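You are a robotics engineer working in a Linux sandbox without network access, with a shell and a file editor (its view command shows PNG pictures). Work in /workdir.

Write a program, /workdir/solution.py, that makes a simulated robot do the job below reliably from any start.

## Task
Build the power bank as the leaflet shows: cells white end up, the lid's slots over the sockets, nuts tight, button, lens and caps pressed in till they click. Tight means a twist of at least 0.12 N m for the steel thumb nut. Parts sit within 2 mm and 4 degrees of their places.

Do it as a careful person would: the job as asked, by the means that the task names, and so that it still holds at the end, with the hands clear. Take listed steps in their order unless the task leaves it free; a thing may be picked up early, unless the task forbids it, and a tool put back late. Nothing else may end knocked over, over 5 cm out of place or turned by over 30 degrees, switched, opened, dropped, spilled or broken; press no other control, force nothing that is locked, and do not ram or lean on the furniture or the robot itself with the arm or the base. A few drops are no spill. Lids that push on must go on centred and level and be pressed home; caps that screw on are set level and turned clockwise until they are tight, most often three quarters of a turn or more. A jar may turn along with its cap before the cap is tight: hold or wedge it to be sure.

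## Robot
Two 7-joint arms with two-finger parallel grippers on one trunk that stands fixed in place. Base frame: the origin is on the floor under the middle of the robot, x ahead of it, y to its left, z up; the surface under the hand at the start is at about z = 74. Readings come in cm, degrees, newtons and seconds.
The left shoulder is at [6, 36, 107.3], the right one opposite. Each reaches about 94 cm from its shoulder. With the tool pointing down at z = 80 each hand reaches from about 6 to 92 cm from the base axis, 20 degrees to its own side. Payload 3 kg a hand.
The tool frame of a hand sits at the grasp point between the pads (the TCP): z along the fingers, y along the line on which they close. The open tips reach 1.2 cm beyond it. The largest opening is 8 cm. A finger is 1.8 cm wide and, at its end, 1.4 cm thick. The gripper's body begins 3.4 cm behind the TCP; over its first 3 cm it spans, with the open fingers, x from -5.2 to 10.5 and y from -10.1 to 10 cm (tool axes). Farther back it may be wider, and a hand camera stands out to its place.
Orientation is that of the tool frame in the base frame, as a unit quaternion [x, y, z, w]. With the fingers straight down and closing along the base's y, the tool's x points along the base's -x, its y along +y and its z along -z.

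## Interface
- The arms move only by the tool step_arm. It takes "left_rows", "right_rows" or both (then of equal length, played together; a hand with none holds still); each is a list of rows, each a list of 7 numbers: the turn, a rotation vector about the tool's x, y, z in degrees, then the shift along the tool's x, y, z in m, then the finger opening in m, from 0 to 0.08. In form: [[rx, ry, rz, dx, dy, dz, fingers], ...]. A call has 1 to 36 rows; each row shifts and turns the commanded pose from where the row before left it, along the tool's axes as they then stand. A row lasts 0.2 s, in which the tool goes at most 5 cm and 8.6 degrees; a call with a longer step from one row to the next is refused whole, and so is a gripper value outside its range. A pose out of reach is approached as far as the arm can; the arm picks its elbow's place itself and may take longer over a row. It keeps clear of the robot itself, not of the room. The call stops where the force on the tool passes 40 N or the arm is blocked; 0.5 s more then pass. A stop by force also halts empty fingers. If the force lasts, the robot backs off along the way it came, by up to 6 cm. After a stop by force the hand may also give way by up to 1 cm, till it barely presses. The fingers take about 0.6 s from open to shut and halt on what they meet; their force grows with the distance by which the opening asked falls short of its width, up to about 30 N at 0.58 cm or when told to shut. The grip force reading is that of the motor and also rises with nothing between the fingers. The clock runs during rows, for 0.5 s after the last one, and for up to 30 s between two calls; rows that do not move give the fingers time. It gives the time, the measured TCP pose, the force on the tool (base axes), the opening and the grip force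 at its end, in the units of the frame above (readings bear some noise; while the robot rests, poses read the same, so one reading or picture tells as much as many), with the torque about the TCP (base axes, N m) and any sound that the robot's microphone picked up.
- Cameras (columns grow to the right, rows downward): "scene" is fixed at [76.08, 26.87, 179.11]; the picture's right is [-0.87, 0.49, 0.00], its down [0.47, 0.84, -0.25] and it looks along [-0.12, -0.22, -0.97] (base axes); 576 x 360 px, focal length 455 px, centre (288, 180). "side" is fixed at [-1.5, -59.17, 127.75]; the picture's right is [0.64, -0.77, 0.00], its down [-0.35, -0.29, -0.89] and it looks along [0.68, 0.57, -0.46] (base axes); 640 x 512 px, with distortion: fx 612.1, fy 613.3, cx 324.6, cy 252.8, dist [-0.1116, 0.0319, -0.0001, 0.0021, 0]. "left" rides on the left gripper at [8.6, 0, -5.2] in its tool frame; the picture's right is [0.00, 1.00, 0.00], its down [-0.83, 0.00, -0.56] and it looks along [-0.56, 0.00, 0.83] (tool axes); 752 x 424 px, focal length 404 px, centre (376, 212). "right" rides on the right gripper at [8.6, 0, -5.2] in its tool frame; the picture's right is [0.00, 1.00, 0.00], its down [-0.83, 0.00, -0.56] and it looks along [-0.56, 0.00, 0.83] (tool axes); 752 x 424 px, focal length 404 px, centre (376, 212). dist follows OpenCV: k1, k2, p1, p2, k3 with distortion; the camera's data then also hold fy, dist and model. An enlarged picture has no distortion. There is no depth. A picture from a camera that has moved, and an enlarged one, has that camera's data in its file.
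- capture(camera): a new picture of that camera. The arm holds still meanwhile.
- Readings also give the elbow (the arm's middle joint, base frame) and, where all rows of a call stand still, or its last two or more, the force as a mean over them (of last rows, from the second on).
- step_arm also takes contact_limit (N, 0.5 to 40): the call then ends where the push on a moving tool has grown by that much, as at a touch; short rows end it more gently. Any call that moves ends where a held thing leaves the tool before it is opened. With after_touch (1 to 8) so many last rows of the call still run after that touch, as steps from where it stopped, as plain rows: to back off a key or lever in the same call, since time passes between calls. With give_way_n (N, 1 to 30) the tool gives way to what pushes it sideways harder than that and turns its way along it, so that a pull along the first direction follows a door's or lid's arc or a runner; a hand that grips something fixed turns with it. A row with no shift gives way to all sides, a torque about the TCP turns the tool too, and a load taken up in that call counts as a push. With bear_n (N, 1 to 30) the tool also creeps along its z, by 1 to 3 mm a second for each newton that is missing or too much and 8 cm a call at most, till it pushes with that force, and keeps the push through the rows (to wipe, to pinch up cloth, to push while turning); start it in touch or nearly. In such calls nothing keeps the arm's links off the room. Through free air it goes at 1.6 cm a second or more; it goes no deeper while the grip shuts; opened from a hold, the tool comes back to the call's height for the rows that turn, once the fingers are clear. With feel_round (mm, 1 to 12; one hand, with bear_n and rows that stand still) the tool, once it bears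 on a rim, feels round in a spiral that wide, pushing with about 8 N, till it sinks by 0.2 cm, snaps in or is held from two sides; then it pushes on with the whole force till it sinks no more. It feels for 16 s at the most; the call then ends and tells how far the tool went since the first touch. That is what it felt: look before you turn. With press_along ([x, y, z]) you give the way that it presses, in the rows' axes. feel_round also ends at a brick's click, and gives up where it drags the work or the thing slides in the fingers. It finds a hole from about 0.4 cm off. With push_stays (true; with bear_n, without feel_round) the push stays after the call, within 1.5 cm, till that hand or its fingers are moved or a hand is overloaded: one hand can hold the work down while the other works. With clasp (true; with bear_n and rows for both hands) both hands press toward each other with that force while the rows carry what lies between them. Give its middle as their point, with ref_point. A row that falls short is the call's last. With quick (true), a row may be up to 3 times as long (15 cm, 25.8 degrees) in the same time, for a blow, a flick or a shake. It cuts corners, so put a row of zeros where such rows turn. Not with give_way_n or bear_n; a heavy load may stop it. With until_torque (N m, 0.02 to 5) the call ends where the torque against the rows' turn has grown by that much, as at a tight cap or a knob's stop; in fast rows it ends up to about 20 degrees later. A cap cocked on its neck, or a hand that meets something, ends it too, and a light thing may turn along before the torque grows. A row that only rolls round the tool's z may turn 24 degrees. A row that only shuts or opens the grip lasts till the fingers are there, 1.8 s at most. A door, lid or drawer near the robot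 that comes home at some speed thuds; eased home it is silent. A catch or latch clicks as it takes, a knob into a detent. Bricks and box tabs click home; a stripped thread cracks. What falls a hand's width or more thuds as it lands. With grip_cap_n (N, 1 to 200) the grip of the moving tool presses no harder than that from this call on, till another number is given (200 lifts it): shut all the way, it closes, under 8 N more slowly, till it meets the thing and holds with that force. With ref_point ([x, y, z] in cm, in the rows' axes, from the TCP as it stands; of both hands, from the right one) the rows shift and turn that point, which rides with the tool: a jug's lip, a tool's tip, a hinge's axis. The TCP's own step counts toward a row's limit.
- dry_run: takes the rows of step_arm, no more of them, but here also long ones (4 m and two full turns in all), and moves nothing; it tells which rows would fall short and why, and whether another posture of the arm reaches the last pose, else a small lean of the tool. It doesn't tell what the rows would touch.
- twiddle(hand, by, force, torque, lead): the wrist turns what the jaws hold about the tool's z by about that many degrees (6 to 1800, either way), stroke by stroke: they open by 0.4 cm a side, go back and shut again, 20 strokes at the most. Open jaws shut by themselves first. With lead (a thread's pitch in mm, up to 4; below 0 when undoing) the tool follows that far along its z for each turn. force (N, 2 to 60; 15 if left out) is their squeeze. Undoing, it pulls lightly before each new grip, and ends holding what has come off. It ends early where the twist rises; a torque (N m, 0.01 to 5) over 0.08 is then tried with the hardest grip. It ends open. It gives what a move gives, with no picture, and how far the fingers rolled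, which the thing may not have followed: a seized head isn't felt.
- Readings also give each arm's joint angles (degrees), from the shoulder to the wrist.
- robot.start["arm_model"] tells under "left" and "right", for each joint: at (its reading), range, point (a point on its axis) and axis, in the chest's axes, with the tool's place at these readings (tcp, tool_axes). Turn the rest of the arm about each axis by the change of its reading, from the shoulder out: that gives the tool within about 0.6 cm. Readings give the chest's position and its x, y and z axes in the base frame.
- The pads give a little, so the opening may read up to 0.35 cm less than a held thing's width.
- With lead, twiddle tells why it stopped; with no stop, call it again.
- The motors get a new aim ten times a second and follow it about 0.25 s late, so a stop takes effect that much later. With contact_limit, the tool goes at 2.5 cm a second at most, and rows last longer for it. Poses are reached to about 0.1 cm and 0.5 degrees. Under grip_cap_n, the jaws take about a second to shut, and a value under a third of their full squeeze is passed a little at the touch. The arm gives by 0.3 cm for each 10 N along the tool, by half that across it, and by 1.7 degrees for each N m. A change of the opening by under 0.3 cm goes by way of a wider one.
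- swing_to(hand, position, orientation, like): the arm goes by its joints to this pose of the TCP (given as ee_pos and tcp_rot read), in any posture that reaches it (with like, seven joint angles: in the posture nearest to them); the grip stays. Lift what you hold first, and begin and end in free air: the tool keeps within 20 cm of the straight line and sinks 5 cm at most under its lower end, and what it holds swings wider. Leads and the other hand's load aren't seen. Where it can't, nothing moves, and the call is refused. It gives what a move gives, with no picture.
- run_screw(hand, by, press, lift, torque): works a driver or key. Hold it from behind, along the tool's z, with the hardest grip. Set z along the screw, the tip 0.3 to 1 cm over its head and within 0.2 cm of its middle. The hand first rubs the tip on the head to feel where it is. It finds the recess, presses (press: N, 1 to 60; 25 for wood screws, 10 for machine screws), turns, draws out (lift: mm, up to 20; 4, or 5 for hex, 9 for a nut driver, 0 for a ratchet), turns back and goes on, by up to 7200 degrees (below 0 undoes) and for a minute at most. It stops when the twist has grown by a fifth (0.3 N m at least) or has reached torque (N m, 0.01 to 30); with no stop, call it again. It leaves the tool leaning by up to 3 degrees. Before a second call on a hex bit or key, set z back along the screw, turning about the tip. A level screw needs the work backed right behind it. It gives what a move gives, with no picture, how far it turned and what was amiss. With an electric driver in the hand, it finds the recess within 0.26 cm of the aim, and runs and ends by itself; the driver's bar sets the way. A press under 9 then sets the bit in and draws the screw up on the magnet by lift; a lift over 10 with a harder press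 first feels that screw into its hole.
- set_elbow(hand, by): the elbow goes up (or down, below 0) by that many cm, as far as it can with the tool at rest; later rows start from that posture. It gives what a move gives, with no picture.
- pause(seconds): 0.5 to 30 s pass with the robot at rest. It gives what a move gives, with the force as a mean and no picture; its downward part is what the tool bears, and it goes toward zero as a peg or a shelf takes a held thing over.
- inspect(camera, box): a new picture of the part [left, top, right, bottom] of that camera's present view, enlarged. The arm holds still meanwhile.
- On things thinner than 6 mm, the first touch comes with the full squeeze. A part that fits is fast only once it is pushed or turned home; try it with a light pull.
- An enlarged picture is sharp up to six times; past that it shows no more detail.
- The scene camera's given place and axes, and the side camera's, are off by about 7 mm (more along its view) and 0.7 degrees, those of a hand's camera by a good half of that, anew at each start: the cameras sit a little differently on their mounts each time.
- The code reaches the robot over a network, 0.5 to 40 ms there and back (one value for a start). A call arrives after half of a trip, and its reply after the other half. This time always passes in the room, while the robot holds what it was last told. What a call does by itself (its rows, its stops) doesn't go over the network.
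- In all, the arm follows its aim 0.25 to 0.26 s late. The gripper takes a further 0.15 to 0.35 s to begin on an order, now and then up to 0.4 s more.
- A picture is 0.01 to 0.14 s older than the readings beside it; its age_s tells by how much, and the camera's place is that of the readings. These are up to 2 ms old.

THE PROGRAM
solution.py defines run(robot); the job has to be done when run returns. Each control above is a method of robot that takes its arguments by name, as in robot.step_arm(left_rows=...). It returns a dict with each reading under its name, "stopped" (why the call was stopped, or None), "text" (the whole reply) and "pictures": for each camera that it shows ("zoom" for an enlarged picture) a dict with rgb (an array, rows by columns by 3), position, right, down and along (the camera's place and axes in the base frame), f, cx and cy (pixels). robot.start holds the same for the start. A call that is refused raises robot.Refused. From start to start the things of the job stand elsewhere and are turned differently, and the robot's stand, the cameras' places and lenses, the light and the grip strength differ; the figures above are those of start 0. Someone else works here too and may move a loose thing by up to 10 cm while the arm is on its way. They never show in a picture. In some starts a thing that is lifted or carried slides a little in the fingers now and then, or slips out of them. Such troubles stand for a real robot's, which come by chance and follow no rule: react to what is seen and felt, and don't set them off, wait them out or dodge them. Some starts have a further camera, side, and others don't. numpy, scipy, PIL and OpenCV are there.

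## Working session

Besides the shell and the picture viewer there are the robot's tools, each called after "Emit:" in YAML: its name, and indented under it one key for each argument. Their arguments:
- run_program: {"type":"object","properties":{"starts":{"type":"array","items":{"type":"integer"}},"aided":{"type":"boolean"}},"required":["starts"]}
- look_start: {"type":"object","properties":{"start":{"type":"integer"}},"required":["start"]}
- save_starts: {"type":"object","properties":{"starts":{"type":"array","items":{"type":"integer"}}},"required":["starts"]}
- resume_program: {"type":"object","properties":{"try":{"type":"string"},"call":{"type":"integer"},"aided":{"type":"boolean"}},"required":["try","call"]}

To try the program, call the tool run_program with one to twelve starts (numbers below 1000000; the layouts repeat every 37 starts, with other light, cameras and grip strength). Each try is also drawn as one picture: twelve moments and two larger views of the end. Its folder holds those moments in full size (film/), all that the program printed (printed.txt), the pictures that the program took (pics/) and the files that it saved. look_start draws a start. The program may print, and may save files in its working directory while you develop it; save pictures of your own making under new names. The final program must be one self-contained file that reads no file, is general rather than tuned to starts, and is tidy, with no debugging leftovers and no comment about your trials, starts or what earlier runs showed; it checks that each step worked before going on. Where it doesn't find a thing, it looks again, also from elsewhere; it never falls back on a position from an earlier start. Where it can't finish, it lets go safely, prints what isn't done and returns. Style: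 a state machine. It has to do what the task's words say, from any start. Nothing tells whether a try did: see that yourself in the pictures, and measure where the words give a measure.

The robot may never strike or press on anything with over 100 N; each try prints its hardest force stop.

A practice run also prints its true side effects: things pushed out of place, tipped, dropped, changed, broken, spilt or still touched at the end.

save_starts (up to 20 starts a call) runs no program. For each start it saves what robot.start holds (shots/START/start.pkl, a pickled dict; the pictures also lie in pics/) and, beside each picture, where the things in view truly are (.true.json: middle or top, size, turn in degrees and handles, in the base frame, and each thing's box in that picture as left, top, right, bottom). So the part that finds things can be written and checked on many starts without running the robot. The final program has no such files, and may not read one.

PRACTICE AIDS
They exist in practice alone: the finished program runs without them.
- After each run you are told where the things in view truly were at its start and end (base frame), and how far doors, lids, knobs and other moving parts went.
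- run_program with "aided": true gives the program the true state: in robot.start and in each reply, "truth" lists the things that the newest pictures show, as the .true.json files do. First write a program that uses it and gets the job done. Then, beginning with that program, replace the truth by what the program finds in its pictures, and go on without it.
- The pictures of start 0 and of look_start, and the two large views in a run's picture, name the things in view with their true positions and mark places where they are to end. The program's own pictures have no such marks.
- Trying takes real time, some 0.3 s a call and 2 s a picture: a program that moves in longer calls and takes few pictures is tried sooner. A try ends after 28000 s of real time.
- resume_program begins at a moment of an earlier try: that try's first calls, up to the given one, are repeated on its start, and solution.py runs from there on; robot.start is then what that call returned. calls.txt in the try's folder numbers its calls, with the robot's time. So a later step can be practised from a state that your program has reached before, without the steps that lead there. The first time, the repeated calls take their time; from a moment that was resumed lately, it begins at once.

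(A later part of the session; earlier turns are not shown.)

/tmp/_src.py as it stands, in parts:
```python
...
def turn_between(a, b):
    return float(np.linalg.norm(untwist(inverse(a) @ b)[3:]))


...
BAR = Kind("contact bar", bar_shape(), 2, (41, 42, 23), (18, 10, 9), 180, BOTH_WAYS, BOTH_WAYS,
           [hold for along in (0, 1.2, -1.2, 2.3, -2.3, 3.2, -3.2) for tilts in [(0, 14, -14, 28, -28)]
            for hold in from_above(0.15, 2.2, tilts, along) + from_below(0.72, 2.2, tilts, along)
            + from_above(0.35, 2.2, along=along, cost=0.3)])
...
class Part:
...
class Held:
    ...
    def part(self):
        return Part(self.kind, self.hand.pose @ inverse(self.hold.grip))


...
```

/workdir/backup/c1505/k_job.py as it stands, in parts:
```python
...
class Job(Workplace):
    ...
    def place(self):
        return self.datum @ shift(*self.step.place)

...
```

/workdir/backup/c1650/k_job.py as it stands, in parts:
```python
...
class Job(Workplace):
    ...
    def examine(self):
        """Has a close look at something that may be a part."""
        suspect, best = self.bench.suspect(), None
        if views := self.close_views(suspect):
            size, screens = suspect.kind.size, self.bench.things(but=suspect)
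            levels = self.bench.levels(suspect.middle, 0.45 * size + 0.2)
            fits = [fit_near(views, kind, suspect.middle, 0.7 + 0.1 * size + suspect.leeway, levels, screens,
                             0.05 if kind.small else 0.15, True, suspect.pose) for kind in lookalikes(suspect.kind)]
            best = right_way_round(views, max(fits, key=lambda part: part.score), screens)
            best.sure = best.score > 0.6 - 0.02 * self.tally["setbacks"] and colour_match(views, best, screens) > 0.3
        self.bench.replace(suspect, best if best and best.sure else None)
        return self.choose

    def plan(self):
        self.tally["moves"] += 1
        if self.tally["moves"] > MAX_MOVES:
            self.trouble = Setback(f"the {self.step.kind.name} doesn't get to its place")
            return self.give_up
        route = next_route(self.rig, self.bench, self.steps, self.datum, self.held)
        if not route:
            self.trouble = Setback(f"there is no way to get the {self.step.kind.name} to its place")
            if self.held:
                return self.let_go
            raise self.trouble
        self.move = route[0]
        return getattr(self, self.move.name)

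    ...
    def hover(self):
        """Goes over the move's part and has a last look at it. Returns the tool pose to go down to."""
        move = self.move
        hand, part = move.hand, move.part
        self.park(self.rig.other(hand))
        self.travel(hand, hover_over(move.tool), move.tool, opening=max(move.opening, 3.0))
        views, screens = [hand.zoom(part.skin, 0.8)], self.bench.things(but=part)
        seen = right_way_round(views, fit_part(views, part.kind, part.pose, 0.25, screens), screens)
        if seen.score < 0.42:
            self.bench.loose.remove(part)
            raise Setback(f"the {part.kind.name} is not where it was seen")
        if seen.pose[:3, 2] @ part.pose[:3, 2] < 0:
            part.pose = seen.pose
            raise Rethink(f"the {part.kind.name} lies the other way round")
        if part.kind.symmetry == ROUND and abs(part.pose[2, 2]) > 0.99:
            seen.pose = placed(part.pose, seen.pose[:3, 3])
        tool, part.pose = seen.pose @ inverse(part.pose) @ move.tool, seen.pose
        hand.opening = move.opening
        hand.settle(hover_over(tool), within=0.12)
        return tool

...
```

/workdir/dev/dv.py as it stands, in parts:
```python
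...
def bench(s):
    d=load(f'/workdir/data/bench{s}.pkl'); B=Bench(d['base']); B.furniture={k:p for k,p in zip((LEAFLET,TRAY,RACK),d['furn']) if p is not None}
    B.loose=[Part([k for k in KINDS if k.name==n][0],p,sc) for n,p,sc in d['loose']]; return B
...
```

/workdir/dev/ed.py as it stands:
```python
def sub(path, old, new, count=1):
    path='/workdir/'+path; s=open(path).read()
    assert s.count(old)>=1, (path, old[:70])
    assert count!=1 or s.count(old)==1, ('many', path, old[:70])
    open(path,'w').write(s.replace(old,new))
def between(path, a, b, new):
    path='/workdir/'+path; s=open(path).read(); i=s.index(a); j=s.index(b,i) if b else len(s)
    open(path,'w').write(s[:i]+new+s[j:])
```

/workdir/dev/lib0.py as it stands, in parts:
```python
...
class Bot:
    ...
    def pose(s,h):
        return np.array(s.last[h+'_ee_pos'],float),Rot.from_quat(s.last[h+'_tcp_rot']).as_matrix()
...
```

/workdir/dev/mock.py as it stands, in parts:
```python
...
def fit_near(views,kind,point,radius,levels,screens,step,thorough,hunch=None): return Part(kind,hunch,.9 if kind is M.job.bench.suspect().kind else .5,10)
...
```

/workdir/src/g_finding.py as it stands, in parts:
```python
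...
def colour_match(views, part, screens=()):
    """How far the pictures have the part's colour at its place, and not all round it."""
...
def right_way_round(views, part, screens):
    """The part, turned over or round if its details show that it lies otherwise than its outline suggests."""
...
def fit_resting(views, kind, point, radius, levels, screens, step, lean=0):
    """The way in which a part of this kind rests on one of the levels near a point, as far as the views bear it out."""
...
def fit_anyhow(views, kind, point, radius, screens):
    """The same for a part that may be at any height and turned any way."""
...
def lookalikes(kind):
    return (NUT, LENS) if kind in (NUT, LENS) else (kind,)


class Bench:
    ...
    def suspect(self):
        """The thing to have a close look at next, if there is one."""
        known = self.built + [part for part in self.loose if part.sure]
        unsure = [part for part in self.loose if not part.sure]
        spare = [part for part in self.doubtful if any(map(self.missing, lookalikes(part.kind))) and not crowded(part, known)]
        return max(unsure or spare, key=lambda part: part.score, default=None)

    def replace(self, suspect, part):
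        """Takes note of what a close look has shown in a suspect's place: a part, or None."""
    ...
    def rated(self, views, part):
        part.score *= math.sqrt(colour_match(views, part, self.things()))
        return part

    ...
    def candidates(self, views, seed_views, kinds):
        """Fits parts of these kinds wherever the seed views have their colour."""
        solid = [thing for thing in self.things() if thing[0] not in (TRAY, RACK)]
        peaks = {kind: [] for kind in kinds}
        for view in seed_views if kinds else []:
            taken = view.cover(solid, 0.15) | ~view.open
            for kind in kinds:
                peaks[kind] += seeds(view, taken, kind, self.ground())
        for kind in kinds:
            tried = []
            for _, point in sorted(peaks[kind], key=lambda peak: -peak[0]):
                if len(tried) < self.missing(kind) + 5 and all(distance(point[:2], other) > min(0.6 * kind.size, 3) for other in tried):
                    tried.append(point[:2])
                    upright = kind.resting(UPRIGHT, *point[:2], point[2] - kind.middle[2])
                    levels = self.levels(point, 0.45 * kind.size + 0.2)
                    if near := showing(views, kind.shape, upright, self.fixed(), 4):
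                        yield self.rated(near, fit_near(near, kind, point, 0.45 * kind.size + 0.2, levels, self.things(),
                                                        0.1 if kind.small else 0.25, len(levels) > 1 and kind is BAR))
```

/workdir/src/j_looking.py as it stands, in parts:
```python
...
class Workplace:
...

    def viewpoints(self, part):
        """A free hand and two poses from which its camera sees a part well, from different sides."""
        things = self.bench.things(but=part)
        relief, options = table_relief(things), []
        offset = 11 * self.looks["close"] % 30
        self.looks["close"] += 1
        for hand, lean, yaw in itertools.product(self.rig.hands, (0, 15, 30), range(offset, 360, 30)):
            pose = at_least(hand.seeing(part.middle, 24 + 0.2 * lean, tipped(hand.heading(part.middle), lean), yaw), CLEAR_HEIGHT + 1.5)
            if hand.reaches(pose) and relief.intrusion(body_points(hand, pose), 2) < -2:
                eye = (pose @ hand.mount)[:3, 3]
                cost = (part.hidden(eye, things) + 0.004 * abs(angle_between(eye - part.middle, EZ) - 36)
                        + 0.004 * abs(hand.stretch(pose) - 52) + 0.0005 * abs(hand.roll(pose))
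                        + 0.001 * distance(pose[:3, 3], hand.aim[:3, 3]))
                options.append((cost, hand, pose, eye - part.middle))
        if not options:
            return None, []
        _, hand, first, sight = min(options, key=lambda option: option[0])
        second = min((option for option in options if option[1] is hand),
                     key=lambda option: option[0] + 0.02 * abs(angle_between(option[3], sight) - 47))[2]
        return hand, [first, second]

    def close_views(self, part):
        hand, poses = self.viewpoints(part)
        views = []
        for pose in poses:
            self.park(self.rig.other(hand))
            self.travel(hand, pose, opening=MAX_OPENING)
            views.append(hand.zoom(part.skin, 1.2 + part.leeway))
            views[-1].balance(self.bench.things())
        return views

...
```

```bash
cd /workdir; cat dev/mock.py dev/tplan.py dev/tany.py dev/x_body.py dev/cases.py dev/tfind.py; cat dev/dv.py | head -110; diff <(cat backup/c1650/g_finding.py) src/g_finding.py | head -120
```

```text
exec(open('/workdir/dev/dv.py').read())
class Mock:
    class Refused(Exception): pass
    def __init__(s):
        s.P={'left':pointing((42,40,108)),'right':pointing((42,-40,108))}; s.W={'left':8.,'right':8.}; s.t=0; s.calls=0; s.pics=0; s.job=None; s.worst=[]
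        s.start=s.reply(); s.start['pictures']={h:s.pic() for h in s.P}
    def pic(s): return dict(f=403.7,cx=376,cy=212,rgb=np.zeros((424,752,3),np.uint8))
    def reply(s,stopped=None,text=''):
        r=dict(stopped=stopped,text=text,time_s=s.t)
        for h,p in s.P.items(): r.update({h+'_ee_pos':p[:3,3].tolist(),h+'_tcp_rot':Rotation.from_matrix(p[:3,:3]).as_quat().tolist(),h+'_width':s.W[h],h+'_ft_force':[0,0,0],h+'_ft_torque':[0,0,0],h+'_gripper_force':0,h+'_joint angles':[0,20,0,0,0,0,0]})
        return r
    def step_arm(s,**k):
        s.calls+=1; n=0; J=s.job; text=''
        for h in s.P:
            rows=k.get(h+'_rows',[]); hand=getattr(J.rig,h); assert len(rows)<=36
            rel=table_relief([t for t in J.bench.things(but=J.move.part if J.move else None)]) if rows else None
            tt=0
            for r in rows:
                d=np.linalg.norm(r[3:6])*100; a=np.linalg.norm(r[:3]); assert d<=5 and a<=8.6,(d,a)
                s.P[h]=s.P[h]@twist([*(np.array(r[3:6])*100),*r[:3]]); tt+=max(.2,d/2.5 if 'contact_limit' in k else 0)
                i=rel.intrusion(body_points(hand,s.P[h]),0)
                if i>0: s.worst.append((J.now,'body',round(float(i),2)))
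                if not hand.reaches(s.P[h]) and hand.stretch(s.P[h])>71.8: s.worst.append((J.now,'reach',round(hand.stretch(s.P[h]),1)))
                o=J.rig.other(hand); dd=np.linalg.norm(body_points(hand,s.P[h])[::9,None]-body_points(o,s.P[o.name])[::9],axis=2).min()
                if dd<2: s.worst.append((J.now,'hands',round(float(dd),1)))
            if rows:
                w=rows[-1][6]*100
                if w>0: s.W[h]=w
                elif J.now in('pick','hand_over') and hand is J.move.hand: s.W[h]=J.move.result.hold.width-.05
                elif not(J.held and J.held.hand is hand): s.W[h]=0.
                n=max(n,tt)
        s.t+=n+.5
        if J.now=='press' and k.get('contact_limit',0)>=3: return s.reply(None,'heard: snap')
        return s.reply()
    def twiddle(s,**k): s.calls+=1; s.t+=k['by']/15; s.tw=getattr(s,'tw',0)+1; s.W[k['hand']]=2.6; return s.reply(None,'rose to the torque' if s.tw%3==0 else '')
    def swing_to(s,hand,position,orientation,like):
        s.calls+=1; s.t+=4; s.sw=getattr(s,'sw',0)+1; s.P[hand]=shift(*position); s.P[hand][:3,:3]=Rotation.from_quat(orientation).as_matrix(); return s.reply()
    def dry_run(s,**k): s.calls+=1; return dict(text='every row is in reach')
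    def capture(s,camera): s.pics+=1; return dict(pictures={camera:s.pic()})
    def inspect(s,camera,box): s.pics+=1; return dict(pictures={'zoom':s.pic()})
    def pause(s,seconds): s.t+=seconds; return s.reply()
fit_pose=lambda views,shape,pose,*a,**k: pose
support=lambda *a,**k:.9
edge_hits=lambda *a,**k: np.full(50,.9)
fit_part=lambda views,kind,guess,*a,**k: Part(kind,guess,.9,10)
colour_match=lambda *a,**k:1.
def fit_near(views,kind,point,radius,levels,screens,step,thorough,hunch=None): return Part(kind,hunch,.9 if kind is M.job.bench.suspect().kind else .5,10)
View.balance=lambda *a:None
def go(s,verbose):
    global M
    M=Mock(); J=M.job=Job(M); J.bench=bench(s); J.datum=J.bench.base
    for p in J.bench.loose: p.sure=p.kind not in(BAR,NUT,BUTTON,LENS,CAP)
    J.looks['survey']=5; state=J.choose; T=time.process_time(); spent=Counter()
    while state:
        J.now=state.__name__; t=M.t; c=M.calls; p=M.pics; kn=J.step.kind.name if J.steps else ''
        try: nxt=state()
        except Setback as e: print('  SETBACK',kn,e); J.steps.pop(0); J.held=None; nxt=J.choose
        spent[J.now]+=M.t-t
        if verbose and M.calls>c: print(f'{kn:14s}{J.now:10s} {M.t-t:5.1f}s calls {M.calls-c} pics {M.pics-p}')
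        state=nxt
    print(s,f't {M.t:.0f} calls {M.calls} pics {M.pics} cpu {time.process_time()-T:.0f}',{k:round(v) for k,v in spent.items() if v},'swings',M.sw,Counter((a,b) for a,b,c in M.worst),max([c for a,b,c in M.worst if b=='body']+[0]),flush=True)
for s in sys.argv[1:]: go(abs(int(s)),int(s)<0)
exec(open('/workdir/dev/dv.py').read())
class FakeRobot:
    start=dict(pictures={h:dict(f=403.7,cx=376,cy=212,rgb=np.zeros((424,752,3))) for h in('left','right')},**{h+k:v for h in('left','right') for k,v in(('_ee_pos',[42,40,108]),('_tcp_rot',[0,1,0,0]),('_width',8),('_joint angles',[0]*7))})
def desc(m): return f"{"snat" if getattr(getattr(m.result,"hold",0),"lay",None) is not None else m.name[:4]}{m.hand.name[0].upper()}"+(f"t{angle_between(m.tool[:3,2],-EZ):.0f}" if angle_between(m.tool[:3,2],-EZ)>5 else '')+(f"^{m.rise:.2f}" if m.rise>.01 else '')+(f"{m.slide[:2].round().astype(int).tolist()}" if m.name=='drag' else '')
def simulate(s,verbose,B=None,first=0):
    B=B or bench(s); rig=Rig(FakeRobot); out=[s]; T=time.time(); steps=STEPS[first:]; n=0
    B.loose=[p for p in B.loose if not(p.kind is NUT and p.middle[0]>94 and abs(p.middle[1])>40)]
    for p in B.loose:
        p.sure=True
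        if p.kind is CELL and p.pose[2,2]>.99 and p.pose[2,3]<73.97: p.pose[2,3]=74
    while steps and n<36:
        step=steps[0]; n+=1
        t=time.time(); own=[p for p in B.loose if p.kind is step.kind]; r=own and next_route(rig,B,steps,B.base,None)
        if not r:
            if own: out.append(f"**{step.kind.name} NONE {[(mode(p),p.middle.round(1).tolist()) for p in own]}({time.time()-t:.0f}s)")
            B.loose=[p for p in B.loose if p not in own[:1]]
        else:
            p=r[0].part; B.loose.remove(p); cost=sum(m.cost for m in r)
            if verbose or p.kind is not step.kind or r[0].name=='drag' or cost>9.5 or time.time()-t>4: out.append(f"{'' if p.kind is step.kind else f'@{20-len(steps)}:'}{p.kind.name[:4]}{mode(p)}:"+'>'.join(map(desc,r))+f"={cost:.1f}"+(f"({time.time()-t:.0f}s)" if time.time()-t>3 else ''))
            def settle(q):
                rest=max(q.kind.rests,key=lambda rest:rest[2,:3]@q.pose[2,:3]); return Part(q.kind,q.kind.resting(rest,*q.middle[:2],TABLE,yaw_of(q.pose@inverse(rest))),sure=True)
            if r[0].name=='drag': B.loose.append(settle(Part(p.kind,shift(*r[0].slide)@p.pose))); continue
            if r[-1].name=='put_down': B.loose.append(settle(r[-1].part)); continue
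        B.built.append(Part(step.kind,B.base@shift(*step.place))); steps=steps[1:]
    print(*out,f'{time.time()-T:.0f}s',flush=True)
if __name__=='__main__' and sys.argv[0].endswith('tplan.py'):
    for s in sys.argv[1:]: simulate(abs(int(s)),int(s)<0)
exec(open('/workdir/dev/lk.py').read())
ims=[]
for a in sys.argv[1:]:
    run,ns=a.split(':'); ns=None if ns=='all' else list(map(int,ns.split(',')))
    for L in looks(run,ns,'examine'):
        J=state(run,L['n']); B=J.bench; k=L['k']; m=apply(L['before'],k.middle)
        screens=B.fixed()+[p.body for p in B.loose if distance(p.middle,m)>1]
        for v in L['views']: v.balance(screens)
        t=time.time(); p=fit_anyhow(L['views'],k,m,1.9+0.15*k.size,screens); t=time.time()-t
        d=None if L['after'] is None else (round(distance(p.middle,apply(L['after'],k.middle)),2),round(min(turn_between(p.pose@q,L['after']) for q in k.turns)))
        print(run[-3:],L['n'],k.name,f"was {L['score']:.2f} now {p.score:.2f} ev {p.evidence:.0f} col {colour_match(L['views'],p,screens):.2f}",mode(p),p.middle.round(1),'diff',d,f'{t:.1f}s',flush=True)
        if ns or d is None or d[0]>.2 or d[1]>12:
            for v in L['views']: ims.append(label(overlay(v,[p.body],gain=1.2),f"{run[-3:]} #{L['n']} {p.score:.2f}"))
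if ims: grid(ims[:24],4,scale=.48)
def run(robot):
    J=Job(robot); J.survey(); J.calibrate(); J.take_stock()
    h=J.rig.right; J.park(J.rig.left); h.opening=0.0
    others=[t for t in J.bench.things() if t[0] is not BASE]; rel=table_relief(others); full=table_relief(J.bench.things())
    start=int(os.getcwd().split('start')[-1]); ys=YS[start]
    for y in ys:
        for x in XS[abs(y)<3]:
            stud=apply(J.datum,(STUD_X*(1 if x<0 else -1),0,STUD_TOP))
            R=pointing((0,0,0),-EZ,90)
            if (R[:3,0]@(apply(J.datum,(0,0,0))-stud))*(x if x else 1)<0: stud=apply(J.datum,(-STUD_X*(1 if x<0 else -1),0,STUD_TOP))
            def at(depth): return placed(R,stud-R[:3,:3]@np.array([x,y,-depth]))
            deep=max([d for d in np.arange(3,9.01,.25) if rel.intrusion(body_points(h,at(d)),.5)<-.2 and full.intrusion(apply(at(d),finger_points(0.,0.)),.3)<-.3] or [0])
            if not deep or not h.reaches(at(3)): print(x,y,'skip'); continue
            if distance(h.aim[:2,3],at(0)[:2,3])>2.5: h.move(at_least(h.aim,TABLE+12.5),at_least(at(1),TABLE+12.5),rest=0)
            h.settle(at(2.6),within=.1)
            s=h.move(at(deep),pace=.25,contact_limit=3)
            p=apply(inverse(h.pose),stud); print(x,y,'hit' if s else 'free',p.round(2),flush=True)
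            h.move(at(2.6),pace=2,rest=0)
import os
XS=[(-5,-4,-3.2,-2.5,-1.8,-1,0,1,1.8,2.5,3.2,4,5.5),(-5.5,-4.6,-3.8,-3,-2.3,2.3,3,3.8,5,6,7,8,9,10,10.8)]
YS={}
exec(open('/workdir/dev/tplan.py').read())
def draw(B,centre,half=11,px=300,mark=None,built=False):
    r=Relief(B.things(),centre,half,2*half/px); h=r.widened[0]
    im=cv2.applyColorMap(np.uint8(np.clip(np.sqrt(np.maximum(h,0)/11),0,1)*255),cv2.COLORMAP_TURBO); im[h<.01]=(60,60,60)
    im=im.T.transpose(1,2,0) if 0 else im.transpose(1,0,2)[::-1,::-1].copy()
    return im
if __name__=='__main__' and sys.argv[0].endswith('cases.py'):
    ims=[]
    for a in sys.argv[1:]:
        s,k,*xy=a.split(','); B=bench(int(s)); ps=[p for p in B.loose if p.kind.name.startswith(k)]
        ps=[min(ps,key=lambda p:distance(p.middle[:2],np.array(xy,float)))] if xy else ps
        for p in ps: ims.append(label(draw(B,p.middle),f"{s} {k}{mode(p)} {p.middle[0]:.1f},{p.middle[1]:.1f},{p.middle[2]-74:.1f}"))
    grid(ims,5)
exec(open('/workdir/dev/dv.py').read())
_ad=Bench.adopt
def ad(self,c):
    c=list(c); _ad(self,c); self.rej=getattr(self,'rej',[])+[p for p in c if p not in self.loose and all(distance(p.middle[:2],q.middle[:2])>1.2 or q.kind is not p.kind for q in self.loose)]
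Bench.adopt=ad
def mode(p):
    u=p.pose[2,:3]; k=np.abs(u).argmax(); return ('+-'[int(u[k]<0)]+'xyz'[k])+('' if abs(u[k])>.997 else f'~{math.degrees(math.acos(abs(u[k]))):.0f}')
for s in map(int,sys.argv[1:]):
    o=scene(s); t=time.time(); B=Bench(o['base']); B.take_stock(o['fulls'],o['tiles'])
    errs=[min([distance(th['centre'][:2],p.middle[:2]) for p in B.loose if p.kind.name in th['name']]+[99]) for th in o['truth']]
    import resource; print(s,'t',round(time.time()-t),'MB',resource.getrusage(0).ru_maxrss//1000,'maxerr',[(th['name'],th['centre'],round(e,1)) for th,e in zip(o['truth'],errs) if e>.3],'missing',[k.name for k in KINDS if B.missing(k)])
    print('    min big',min((round(float(p.score),2),p.kind.name) for p in B.loose if not p.kind.small),' '.join(f'{p.kind.name}{mode(p)}:{p.score:.2f}' for p in B.loose if p.kind.small or mode(p)!='+z'))
    print('    rej',' '.join(f'{p.kind.name}@{p.middle[0]:.0f},{p.middle[1]:.0f}:{p.score:.2f}' for p in sorted(B.rej,key=lambda p:-p.score)[:5]))
    msg=[]
    for c in (o.get('close',[]) if 'cal' in o and 'mount' in o['cal']['left'] else []):
        k=KIND[c['kind']]; m=apply(c['pose'],k.middle); p=min([p for p in B.loose if p.kind in lookalikes(k)],key=lambda p:distance(p.middle,m))
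        if k is CHARGER or distance(p.middle,m)>1: continue
        f=max([fit_near(c['views'],q,p.middle,.7,B.levels(m,.45*k.size+.2),B.things(but=p),.05 if k.small else .15,True,p.pose) for q in lookalikes(k)],key=lambda f:f.score); f.sure=True
        B.replace(p,f if f.score>.58 else None); msg.append(f'{f.kind.name[:4]}{mode(f)}:{f.score:.2f}')
    print('    close',*msg)
    pickle.dump(dict(base=B.base,furn=[B.furniture.get(k) for k in(LEAFLET,TRAY,RACK)],loose=[(p.kind.name,p.pose,p.score) for p in B.loose]),open(f'/workdir/data/bench{s}.pkl','wb'))
import glob,pickle,sys,os,time,json
_src=''.join(open(f).read() for f in sorted(glob.glob('/workdir/src/*.py')))
open('/tmp/_src.py','w').write(_src)
exec(compile(_src,'/tmp/_src.py','exec'))
np.set_printoptions(precision=3,suppress=True,linewidth=160)
def load(f): return pickle.load(open(f,'rb'))
def toolof(r,h):
    T=shift(*r[h+'_ee_pos']); T[:3,:3]=Rotation.from_quat(r[h+'_tcp_rot']).as_matrix(); return T
NOM=twist([8.645,0,-5.24,-26.82,-26.82,87.1])
def oldview(f,m=None):
    p=load(f); g=frame(p['position'],p['along'],p['right'])
    return View(p,g@inverse(NOM),NOM if m is None else NOM@twist(m))
def overlay(view,items,scale=1,gain=1.0,own=True):
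    im=np.clip(255*(view.rgb[:,:,::-1]/255.)**(1/gain),0,255).astype(np.uint8)
    im=cv2.resize(im,None,fx=scale,fy=scale,interpolation=cv2.INTER_CUBIC)
    for k,(shape,pose) in enumerate(items):
        others=[it for j,it in enumerate(items) if j!=k] if own else []
        pts,n=view.visible_edges(shape,pose,others)
        for p in view.project(apply(pose,pts)):
            q=((p+0.5)*scale-0.5)*16
            cv2.circle(im,(int(q[0]),int(q[1])),14,[(0,255,255),(255,0,255),(255,255,0)][k%3],-1,cv2.LINE_AA,4)
    return im
def grid(ims,cols,out='/workdir/v/a.png',rot=False,scale=1):
    ims=list(ims)
    if rot: ims=[i[::-1,::-1] for i in ims]
    h=max(i.shape[0] for i in ims); w=max(i.shape[1] for i in ims)
    ims=[np.pad(i,((0,h-i.shape[0]),(0,w-i.shape[1]),(0,0))) for i in ims]
    while len(ims)%cols: ims.append(np.zeros_like(ims[0]))
    im=np.vstack([np.hstack(ims[i:i+cols]) for i in range(0,len(ims),cols)])
    if scale!=1: im=cv2.resize(im,None,fx=scale,fy=scale,interpolation=cv2.INTER_AREA)
    cv2.imwrite(out,im)
def label(im,t,org=(4,14)):
    im=np.ascontiguousarray(im); cv2.putText(im,str(t),org,0,0.5,(0,0,0),3); cv2.putText(im,str(t),org,0,0.5,(0,255,255),1); return im
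def dimfit(groups,p0,reaches,fixed=(),sig=0.15):
    """groups: list of (views, build(p)->(shape,pose), screens). Fits the numbers in p on edges."""
    names=[k for k in p0 if k not in fixed]; p=dict(p0)
    for reach in reaches:
        ms=[];cols=[]
        for views,build,screens in groups:
            shape,pose=build(p)
            alt=[build({**p,k:p[k]+1e-4}) for k in names]
            for v in views:
                eye=apply(inverse(pose),v.eye); P,T=shape.edges(eye)
                keep=shape.visible(P,T,eye); keep[keep]=v.shows(apply(pose,P[keep]),screens=screens)
                pts,n=v.visible_edges(shape,pose,screens); m=match_edges(v,shape,pose,reach,screens)
                base=(v.project(apply(pose,P[keep]))*n).sum(1); J=[]
                for s,po in alt:
                    Q,_=s.edges(apply(inverse(po),v.eye))
                    J.append(((v.project(apply(po,Q[keep]))*n).sum(1)-base)/1e-4 if len(Q)==len(P) else 0*base)
                ms.append(m); cols.append(np.array(J).T.reshape(len(base),len(names)))
        sp=np.array([2. if k.rstrip('0123456789') in('x','y','z','yaw','tx','ty') else sig for k in names])
        st=robust_step(ms,cols,np.zeros(len(names)),sp,reach)
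        for k,d in zip(names,st): p[k]+=float(d)
    print('median px',[round(float(np.median(np.abs(m.misses[m.weights>.5]))),2) for m in ms if (m.weights>.5).any()][:16]); print({k:round(v,3) for k,v in p.items() if k in names})
    return p
def got(f):
    def fat(o):
        if isinstance(o,dict) and o.get('view')==1:
            v=View(dict(o,rgb=cv2.imdecode(np.frombuffer(o['png'],np.uint8),1)),o['tool'],o['mount'],[(finger_solids(o['width']),o['tool'])]); v.width=o['width']; return v
        if isinstance(o,dict): return {k:fat(v) for k,v in o.items()}
        if isinstance(o,list): return [fat(v) for v in o]
        return o
    return fat(load(f))
def bgr(v,gain=1.0): return overlay(v,[],gain=gain)

def scene(s):
    """survey views with calibrated mounts"""
    f=[f for f in sorted(glob.glob(f'/workdir/runs/*_start{s}/out.pkl')) if os.path.getsize(f)>5e6][-1]; o=got(f)
    cal='/032_' in f and load('/workdir/data/cal.pkl').get(s) or {**{h:c['mount'] for h,c in o['cal'].items()},'base':o['cal']['right']['base']}
    for q in o['survey']:
        for v in [q['full'],*q['tiles']]: v.set_mount(cal[q['hand']])
    o['base']=cal['base']; o['fulls']=[q['full'] for q in o['survey']]; o['tiles']=[t for q in o['survey'] for t in q['tiles']]
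    return o
def ortho(views,z=74.,res=8,xr=(28,104),yr=(-66,56)):
    xs=np.arange(xr[1],xr[0],-1/res); ys=np.arange(yr[1],yr[0],-1/res)
    P=np.stack([*np.meshgrid(xs,ys,indexing='ij'),np.full((len(xs),len(ys)),z)],-1)
    best=np.full(P.shape[:2],1e9); im=np.zeros(P.shape[:2]+(3,),np.uint8)
    for v in views:
        px=v.project(P).astype(np.float32); ok=cv2.remap(v.open.astype(np.uint8),px[...,0],px[...,1],cv2.INTER_NEAREST)>0
        d=np.where(ok,np.linalg.norm(P-v.eye,axis=2),1e9); m=d<best; best[m]=d[m]
        im[m]=cv2.remap(v.rgb[:,:,::-1],px[...,0],px[...,1],cv2.INTER_LINEAR)[m]
    return im
def tri(*pairs):
    A=np.zeros((3,3));b=np.zeros(3)
    for v,px in pairs:
        d=unit(v.rays(px)); M=np.eye(3)-np.outer(d,d); A+=M; b+=M@v.eye
    return np.linalg.solve(A,b)
def bench(s):
    d=load(f'/workdir/data/bench{s}.pkl'); B=Bench(d['base']); B.furniture={k:p for k,p in zip((LEAFLET,TRAY,RACK),d['furn']) if p is not None}
    B.loose=[Part([k for k in KINDS if k.name==n][0],p,sc) for n,p,sc in d['loose']]; return B
def crop(v,pt,half,px=120,items=(),gain=1.3):
    c=v.project(pt); r=half*v.scale(pt); k=px/(2*r)
    M=np.array([[k,0,px/2-k*c[0]],[0,k,px/2-k*c[1]]]); im=cv2.warpAffine(bgr(v,gain),M,(px,px),flags=cv2.INTER_CUBIC)
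    for sh,po in items:
        for q in v.project(apply(po,v.visible_edges(sh,po)[0]))@M[:,:2].T+M[:,2]: cv2.circle(im,(int(q[0]*16),int(q[1]*16)),10,(0,255,255),-1,cv2.LINE_AA,4)
    return im
def oblique(vs,pt):
    c=[v for v in vs if v.shows(pt,margin=25)[0]]
    return sorted(c,key=lambda v:-distance(v.eye[:2],pt[:2]))

def mode(p):
    u=p.pose[2,:3]; k=np.abs(u).argmax(); return ('+-'[int(u[k]<0)]+'xyz'[k])+('' if abs(u[k])>.997 else f'~{math.degrees(math.acos(abs(u[k]))):.0f}')
KIND={k.name:k for k in KINDS}
5c5
< BASE, TRAY, RACK, LEAFLET, TERMINAL = base_shape(), tray_shape(), rack_shape(), leaflet_shape(), terminal_shape()
---
> BASE, TRAY, RACK, LEAFLET = base_shape(), tray_shape(), rack_shape(), leaflet_shape()
70,74c70,76
<     """The part, turned end for end if it is a cell whose white end shows at the other end."""
<     if part.kind is CELL:
<         poses = part.pose, part.pose @ CELL.end_for_end
<         as_thought, other_way = ((edge_hits(views, TERMINAL, pose, screens, 0.05) - 0.45).sum() for pose in poses)
<         part.pose = poses[int(other_way > as_thought + 2)]
---
>     """The part, turned over or round if its details show that it lies otherwise than its outline suggests."""
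>     def evidence(pose):
>         pose = fit_pose(views, part.kind.shape, pose, [0.05, 0.05, 0.05, 0.5, 0.5, 0.5], 0.1, screens)
>         return (edge_hits(views, part.kind.shape, pose, screens, 0.05) - 0.45).sum(), pose
> 
>     best = (evidence(part.pose)[0] + 4, part.pose)
>     part.pose = max([best, *(evidence(part.pose @ mistake) for mistake in part.kind.mistakes)], key=lambda pair: pair[0])[1]
78,93c80,101
< def fit_near(views, kind, point, radius, levels, screens, step, thorough, hunch=None):
<     """The way in which a part of this kind lies near a point, as far as the views bear it out."""
<     def fits(rests, levels, step, lean, count):
<         turn_step = float(np.clip(math.degrees(4 * step / kind.size), 7.5, 20 - lean))
<         for rest in rests:
<             poses = [kind.resting(rest, *point[:2], level, yaw) for level in levels for yaw in kind.yaws(rest, turn_step)]
<             for guess in sweep(views, kind.shape, poses, radius, step, count):
<                 yield fit_part(views, kind, guess, (1.3 + 0.15 * lean) * step, screens, lean)
< 
<     best = max(fits(kind.rests, levels, step, 0, 2), key=lambda part: part.evidence)
<     if thorough and best.score < 0.8:
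<         askew = max([*(fit_part(views, kind, pose, 2 * step, screens, 6) for pose in (best.pose, hunch) if pose is not None),
<                      *fits(kind.rests, levels[:1], max(step, 0.1), 4, 7 if kind.small else 2),
<                      *fits(kind.odd_rests, levels[:1], max(step, 0.1), 6, 2)], key=lambda part: part.evidence)
<         if askew.evidence > best.evidence and askew.score > best.score + 0.08:
<             return askew
---
> def fit_resting(views, kind, point, radius, levels, screens, step, lean=0):
>     """The way in which a part of this kind rests on one of the levels near a point, as far as the views bear it out."""
>     turn_step = float(np.clip(math.degrees(4 * step / kind.size), 7.5, 20))
>     guesses = (sweep(views, kind.shape, [kind.resting(rest, *point[:2], level, yaw) for level in levels
>                                          for yaw in kind.yaws(rest, turn_step)], radius, step, 2) for rest in kind.rests)
>     return max((fit_part(views, kind, guess, (1.3 + 0.15 * lean) * step, screens, lean) for guess in itertools.chain(*guesses)),
>                key=lambda part: part.evidence)
> 
> 
> def fit_anyhow(views, kind, point, radius, screens):
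>     """The same for a part that may be at any height and turned any way."""
>     step, centre = 0.11 if kind.small else 0.27, shift(*kind.middle)
>     paints = [cv2.morphologyEx(np.float32(kind.likeness(view.colours())), cv2.MORPH_CLOSE,
>                                np.ones((1 + 2 * round(step * view.scale(point)),) * 2)) for view in views]
>     poses = [shift(*point) @ attitude @ inverse(centre) for attitude in kind.attitudes]
>     jolts = [centre @ twist(sign * six) @ inverse(centre) for six in np.diag([1.5 * step] * 3 + [14] * 3) for sign in (1, -1)]
>     best, guesses = Part(kind, poses[0], evidence=-math.inf), rummage(views, paints, kind.shape, poses, radius, step, 20)
>     for _ in range(5):
>         fit = max((fit_part(views, kind, guess, 1.5 * step, screens, 10) for guess in guesses), key=lambda part: part.evidence)
>         if fit.evidence < best.evidence + 2:
>             break
>         best, guesses = fit, [fit.pose @ change for change in kind.mistakes + jolts]
```

```bash
cd /workdir; cat > /tmp/e.py <<'EOF'
import sys; sys.path.insert(0,'/workdir/dev')
from ed import *
between('src/g_finding.py',"                        yield self.rated(near, fit_near(",None,'''                        yield self.rated(near, fit_resting(near, kind, point, 0.45 * kind.size + 0.2, levels, self.things(),
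                                                           0.1 if kind.small else 0.25, 4 * (len(levels) > 1 and kind is BAR)))

    def identify(self, views, suspect):
        """The part that close views show best in about a suspect's place."""
        def best_of(parts):
            return max(parts, key=lambda part: part.score)

        size, screens, kinds = suspect.kind.size, self.things(but=suspect), lookalikes(suspect.kind)
        levels = self.levels(suspect.middle, 0.45 * size + 0.2)
        best = best_of(fit_resting(views, kind, suspect.middle, 0.7 + 0.1 * size + suspect.leeway, levels, screens,
                                   0.05 if kind.small else 0.15) for kind in kinds)
        if best.score < 0.85:
            askew = best_of(fit_anyhow(views, kind, suspect.middle, 1.9 + 0.15 * size, screens) for kind in kinds)
            best = askew if askew.evidence > best.evidence and askew.score > best.score + 0.08 else best
        return right_way_round(views, best, screens)


''')
between('src/k_job.py',"        suspect, best = self.bench.suspect(), None","    def plan(self):",'''        suspect = best = self.bench.suspect()
        views = []
        for _ in range(2):
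            if more := self.close_views(best, suspect):
                views += more
                best = self.bench.identify(views, suspect)
                best.sure = best.score > 0.6 - 0.02 * self.tally["setbacks"] and colour_match(views, best, self.bench.things(but=suspect)) > 0.3
            if not 0.35 < best.score < 0.72:
                break
        self.bench.replace(suspect, best if best.sure else None)
        return self.choose

''')
sub('src/j_looking.py','''    def viewpoints(self, part):
        """A free hand and two poses from which its camera sees a part well, from different sides."""
        things = self.bench.things(but=part)
''','''    def viewpoints(self, part, things):
        """A free hand and two poses from which its camera sees a part well among these things, from different sides."""
''')
sub('src/j_looking.py','''    def close_views(self, part):
        hand, poses = self.viewpoints(part)
''','''    def close_views(self, part, alias=None):
        """Two enlarged pictures of a part. `alias` stands for the same thing among the bench's loose parts."""
        hand, poses = self.viewpoints(part, self.bench.things(but=alias or part))
''')
sub('src/k_job.py','''        if seen.pose[:3, 2] @ part.pose[:3, 2] < 0:
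''','''        if turn_between(seen.pose, part.pose) > 60:
''')
sub('dev/mock.py',"def fit_near(views,kind,point,radius,levels,screens,step,thorough,hunch=None): return Part(kind,hunch,.9 if kind is M.job.bench.suspect().kind else .5,10)","Bench.identify=lambda B,views,s: Part(s.kind,s.pose,.9,10)")
EOF
python3 /tmp/e.py; cat > /tmp/ys.py <<'EOF'
YS={212:[0,-9.5],190:[2,9.5],205:[4,-7],203:[7,-4],201:[5.5,-2]}
EOF
dev/mk dev/x_body.py /tmp/ys.py; cat runs/040_start257/printed.txt | head; ls runs/040_start257
```

```text
2522 solution.py
The power bank is built.
1419s calls 841 cpu 74 MB 367; #323 the left hand was stopped on its way: stopped in row 17 (left hand): the he
calls.txt
film
film.png
log.txt
looks.pkl
out.pkl
out359.pkl
pics
printed.txt
solution.py
states.pkl
```

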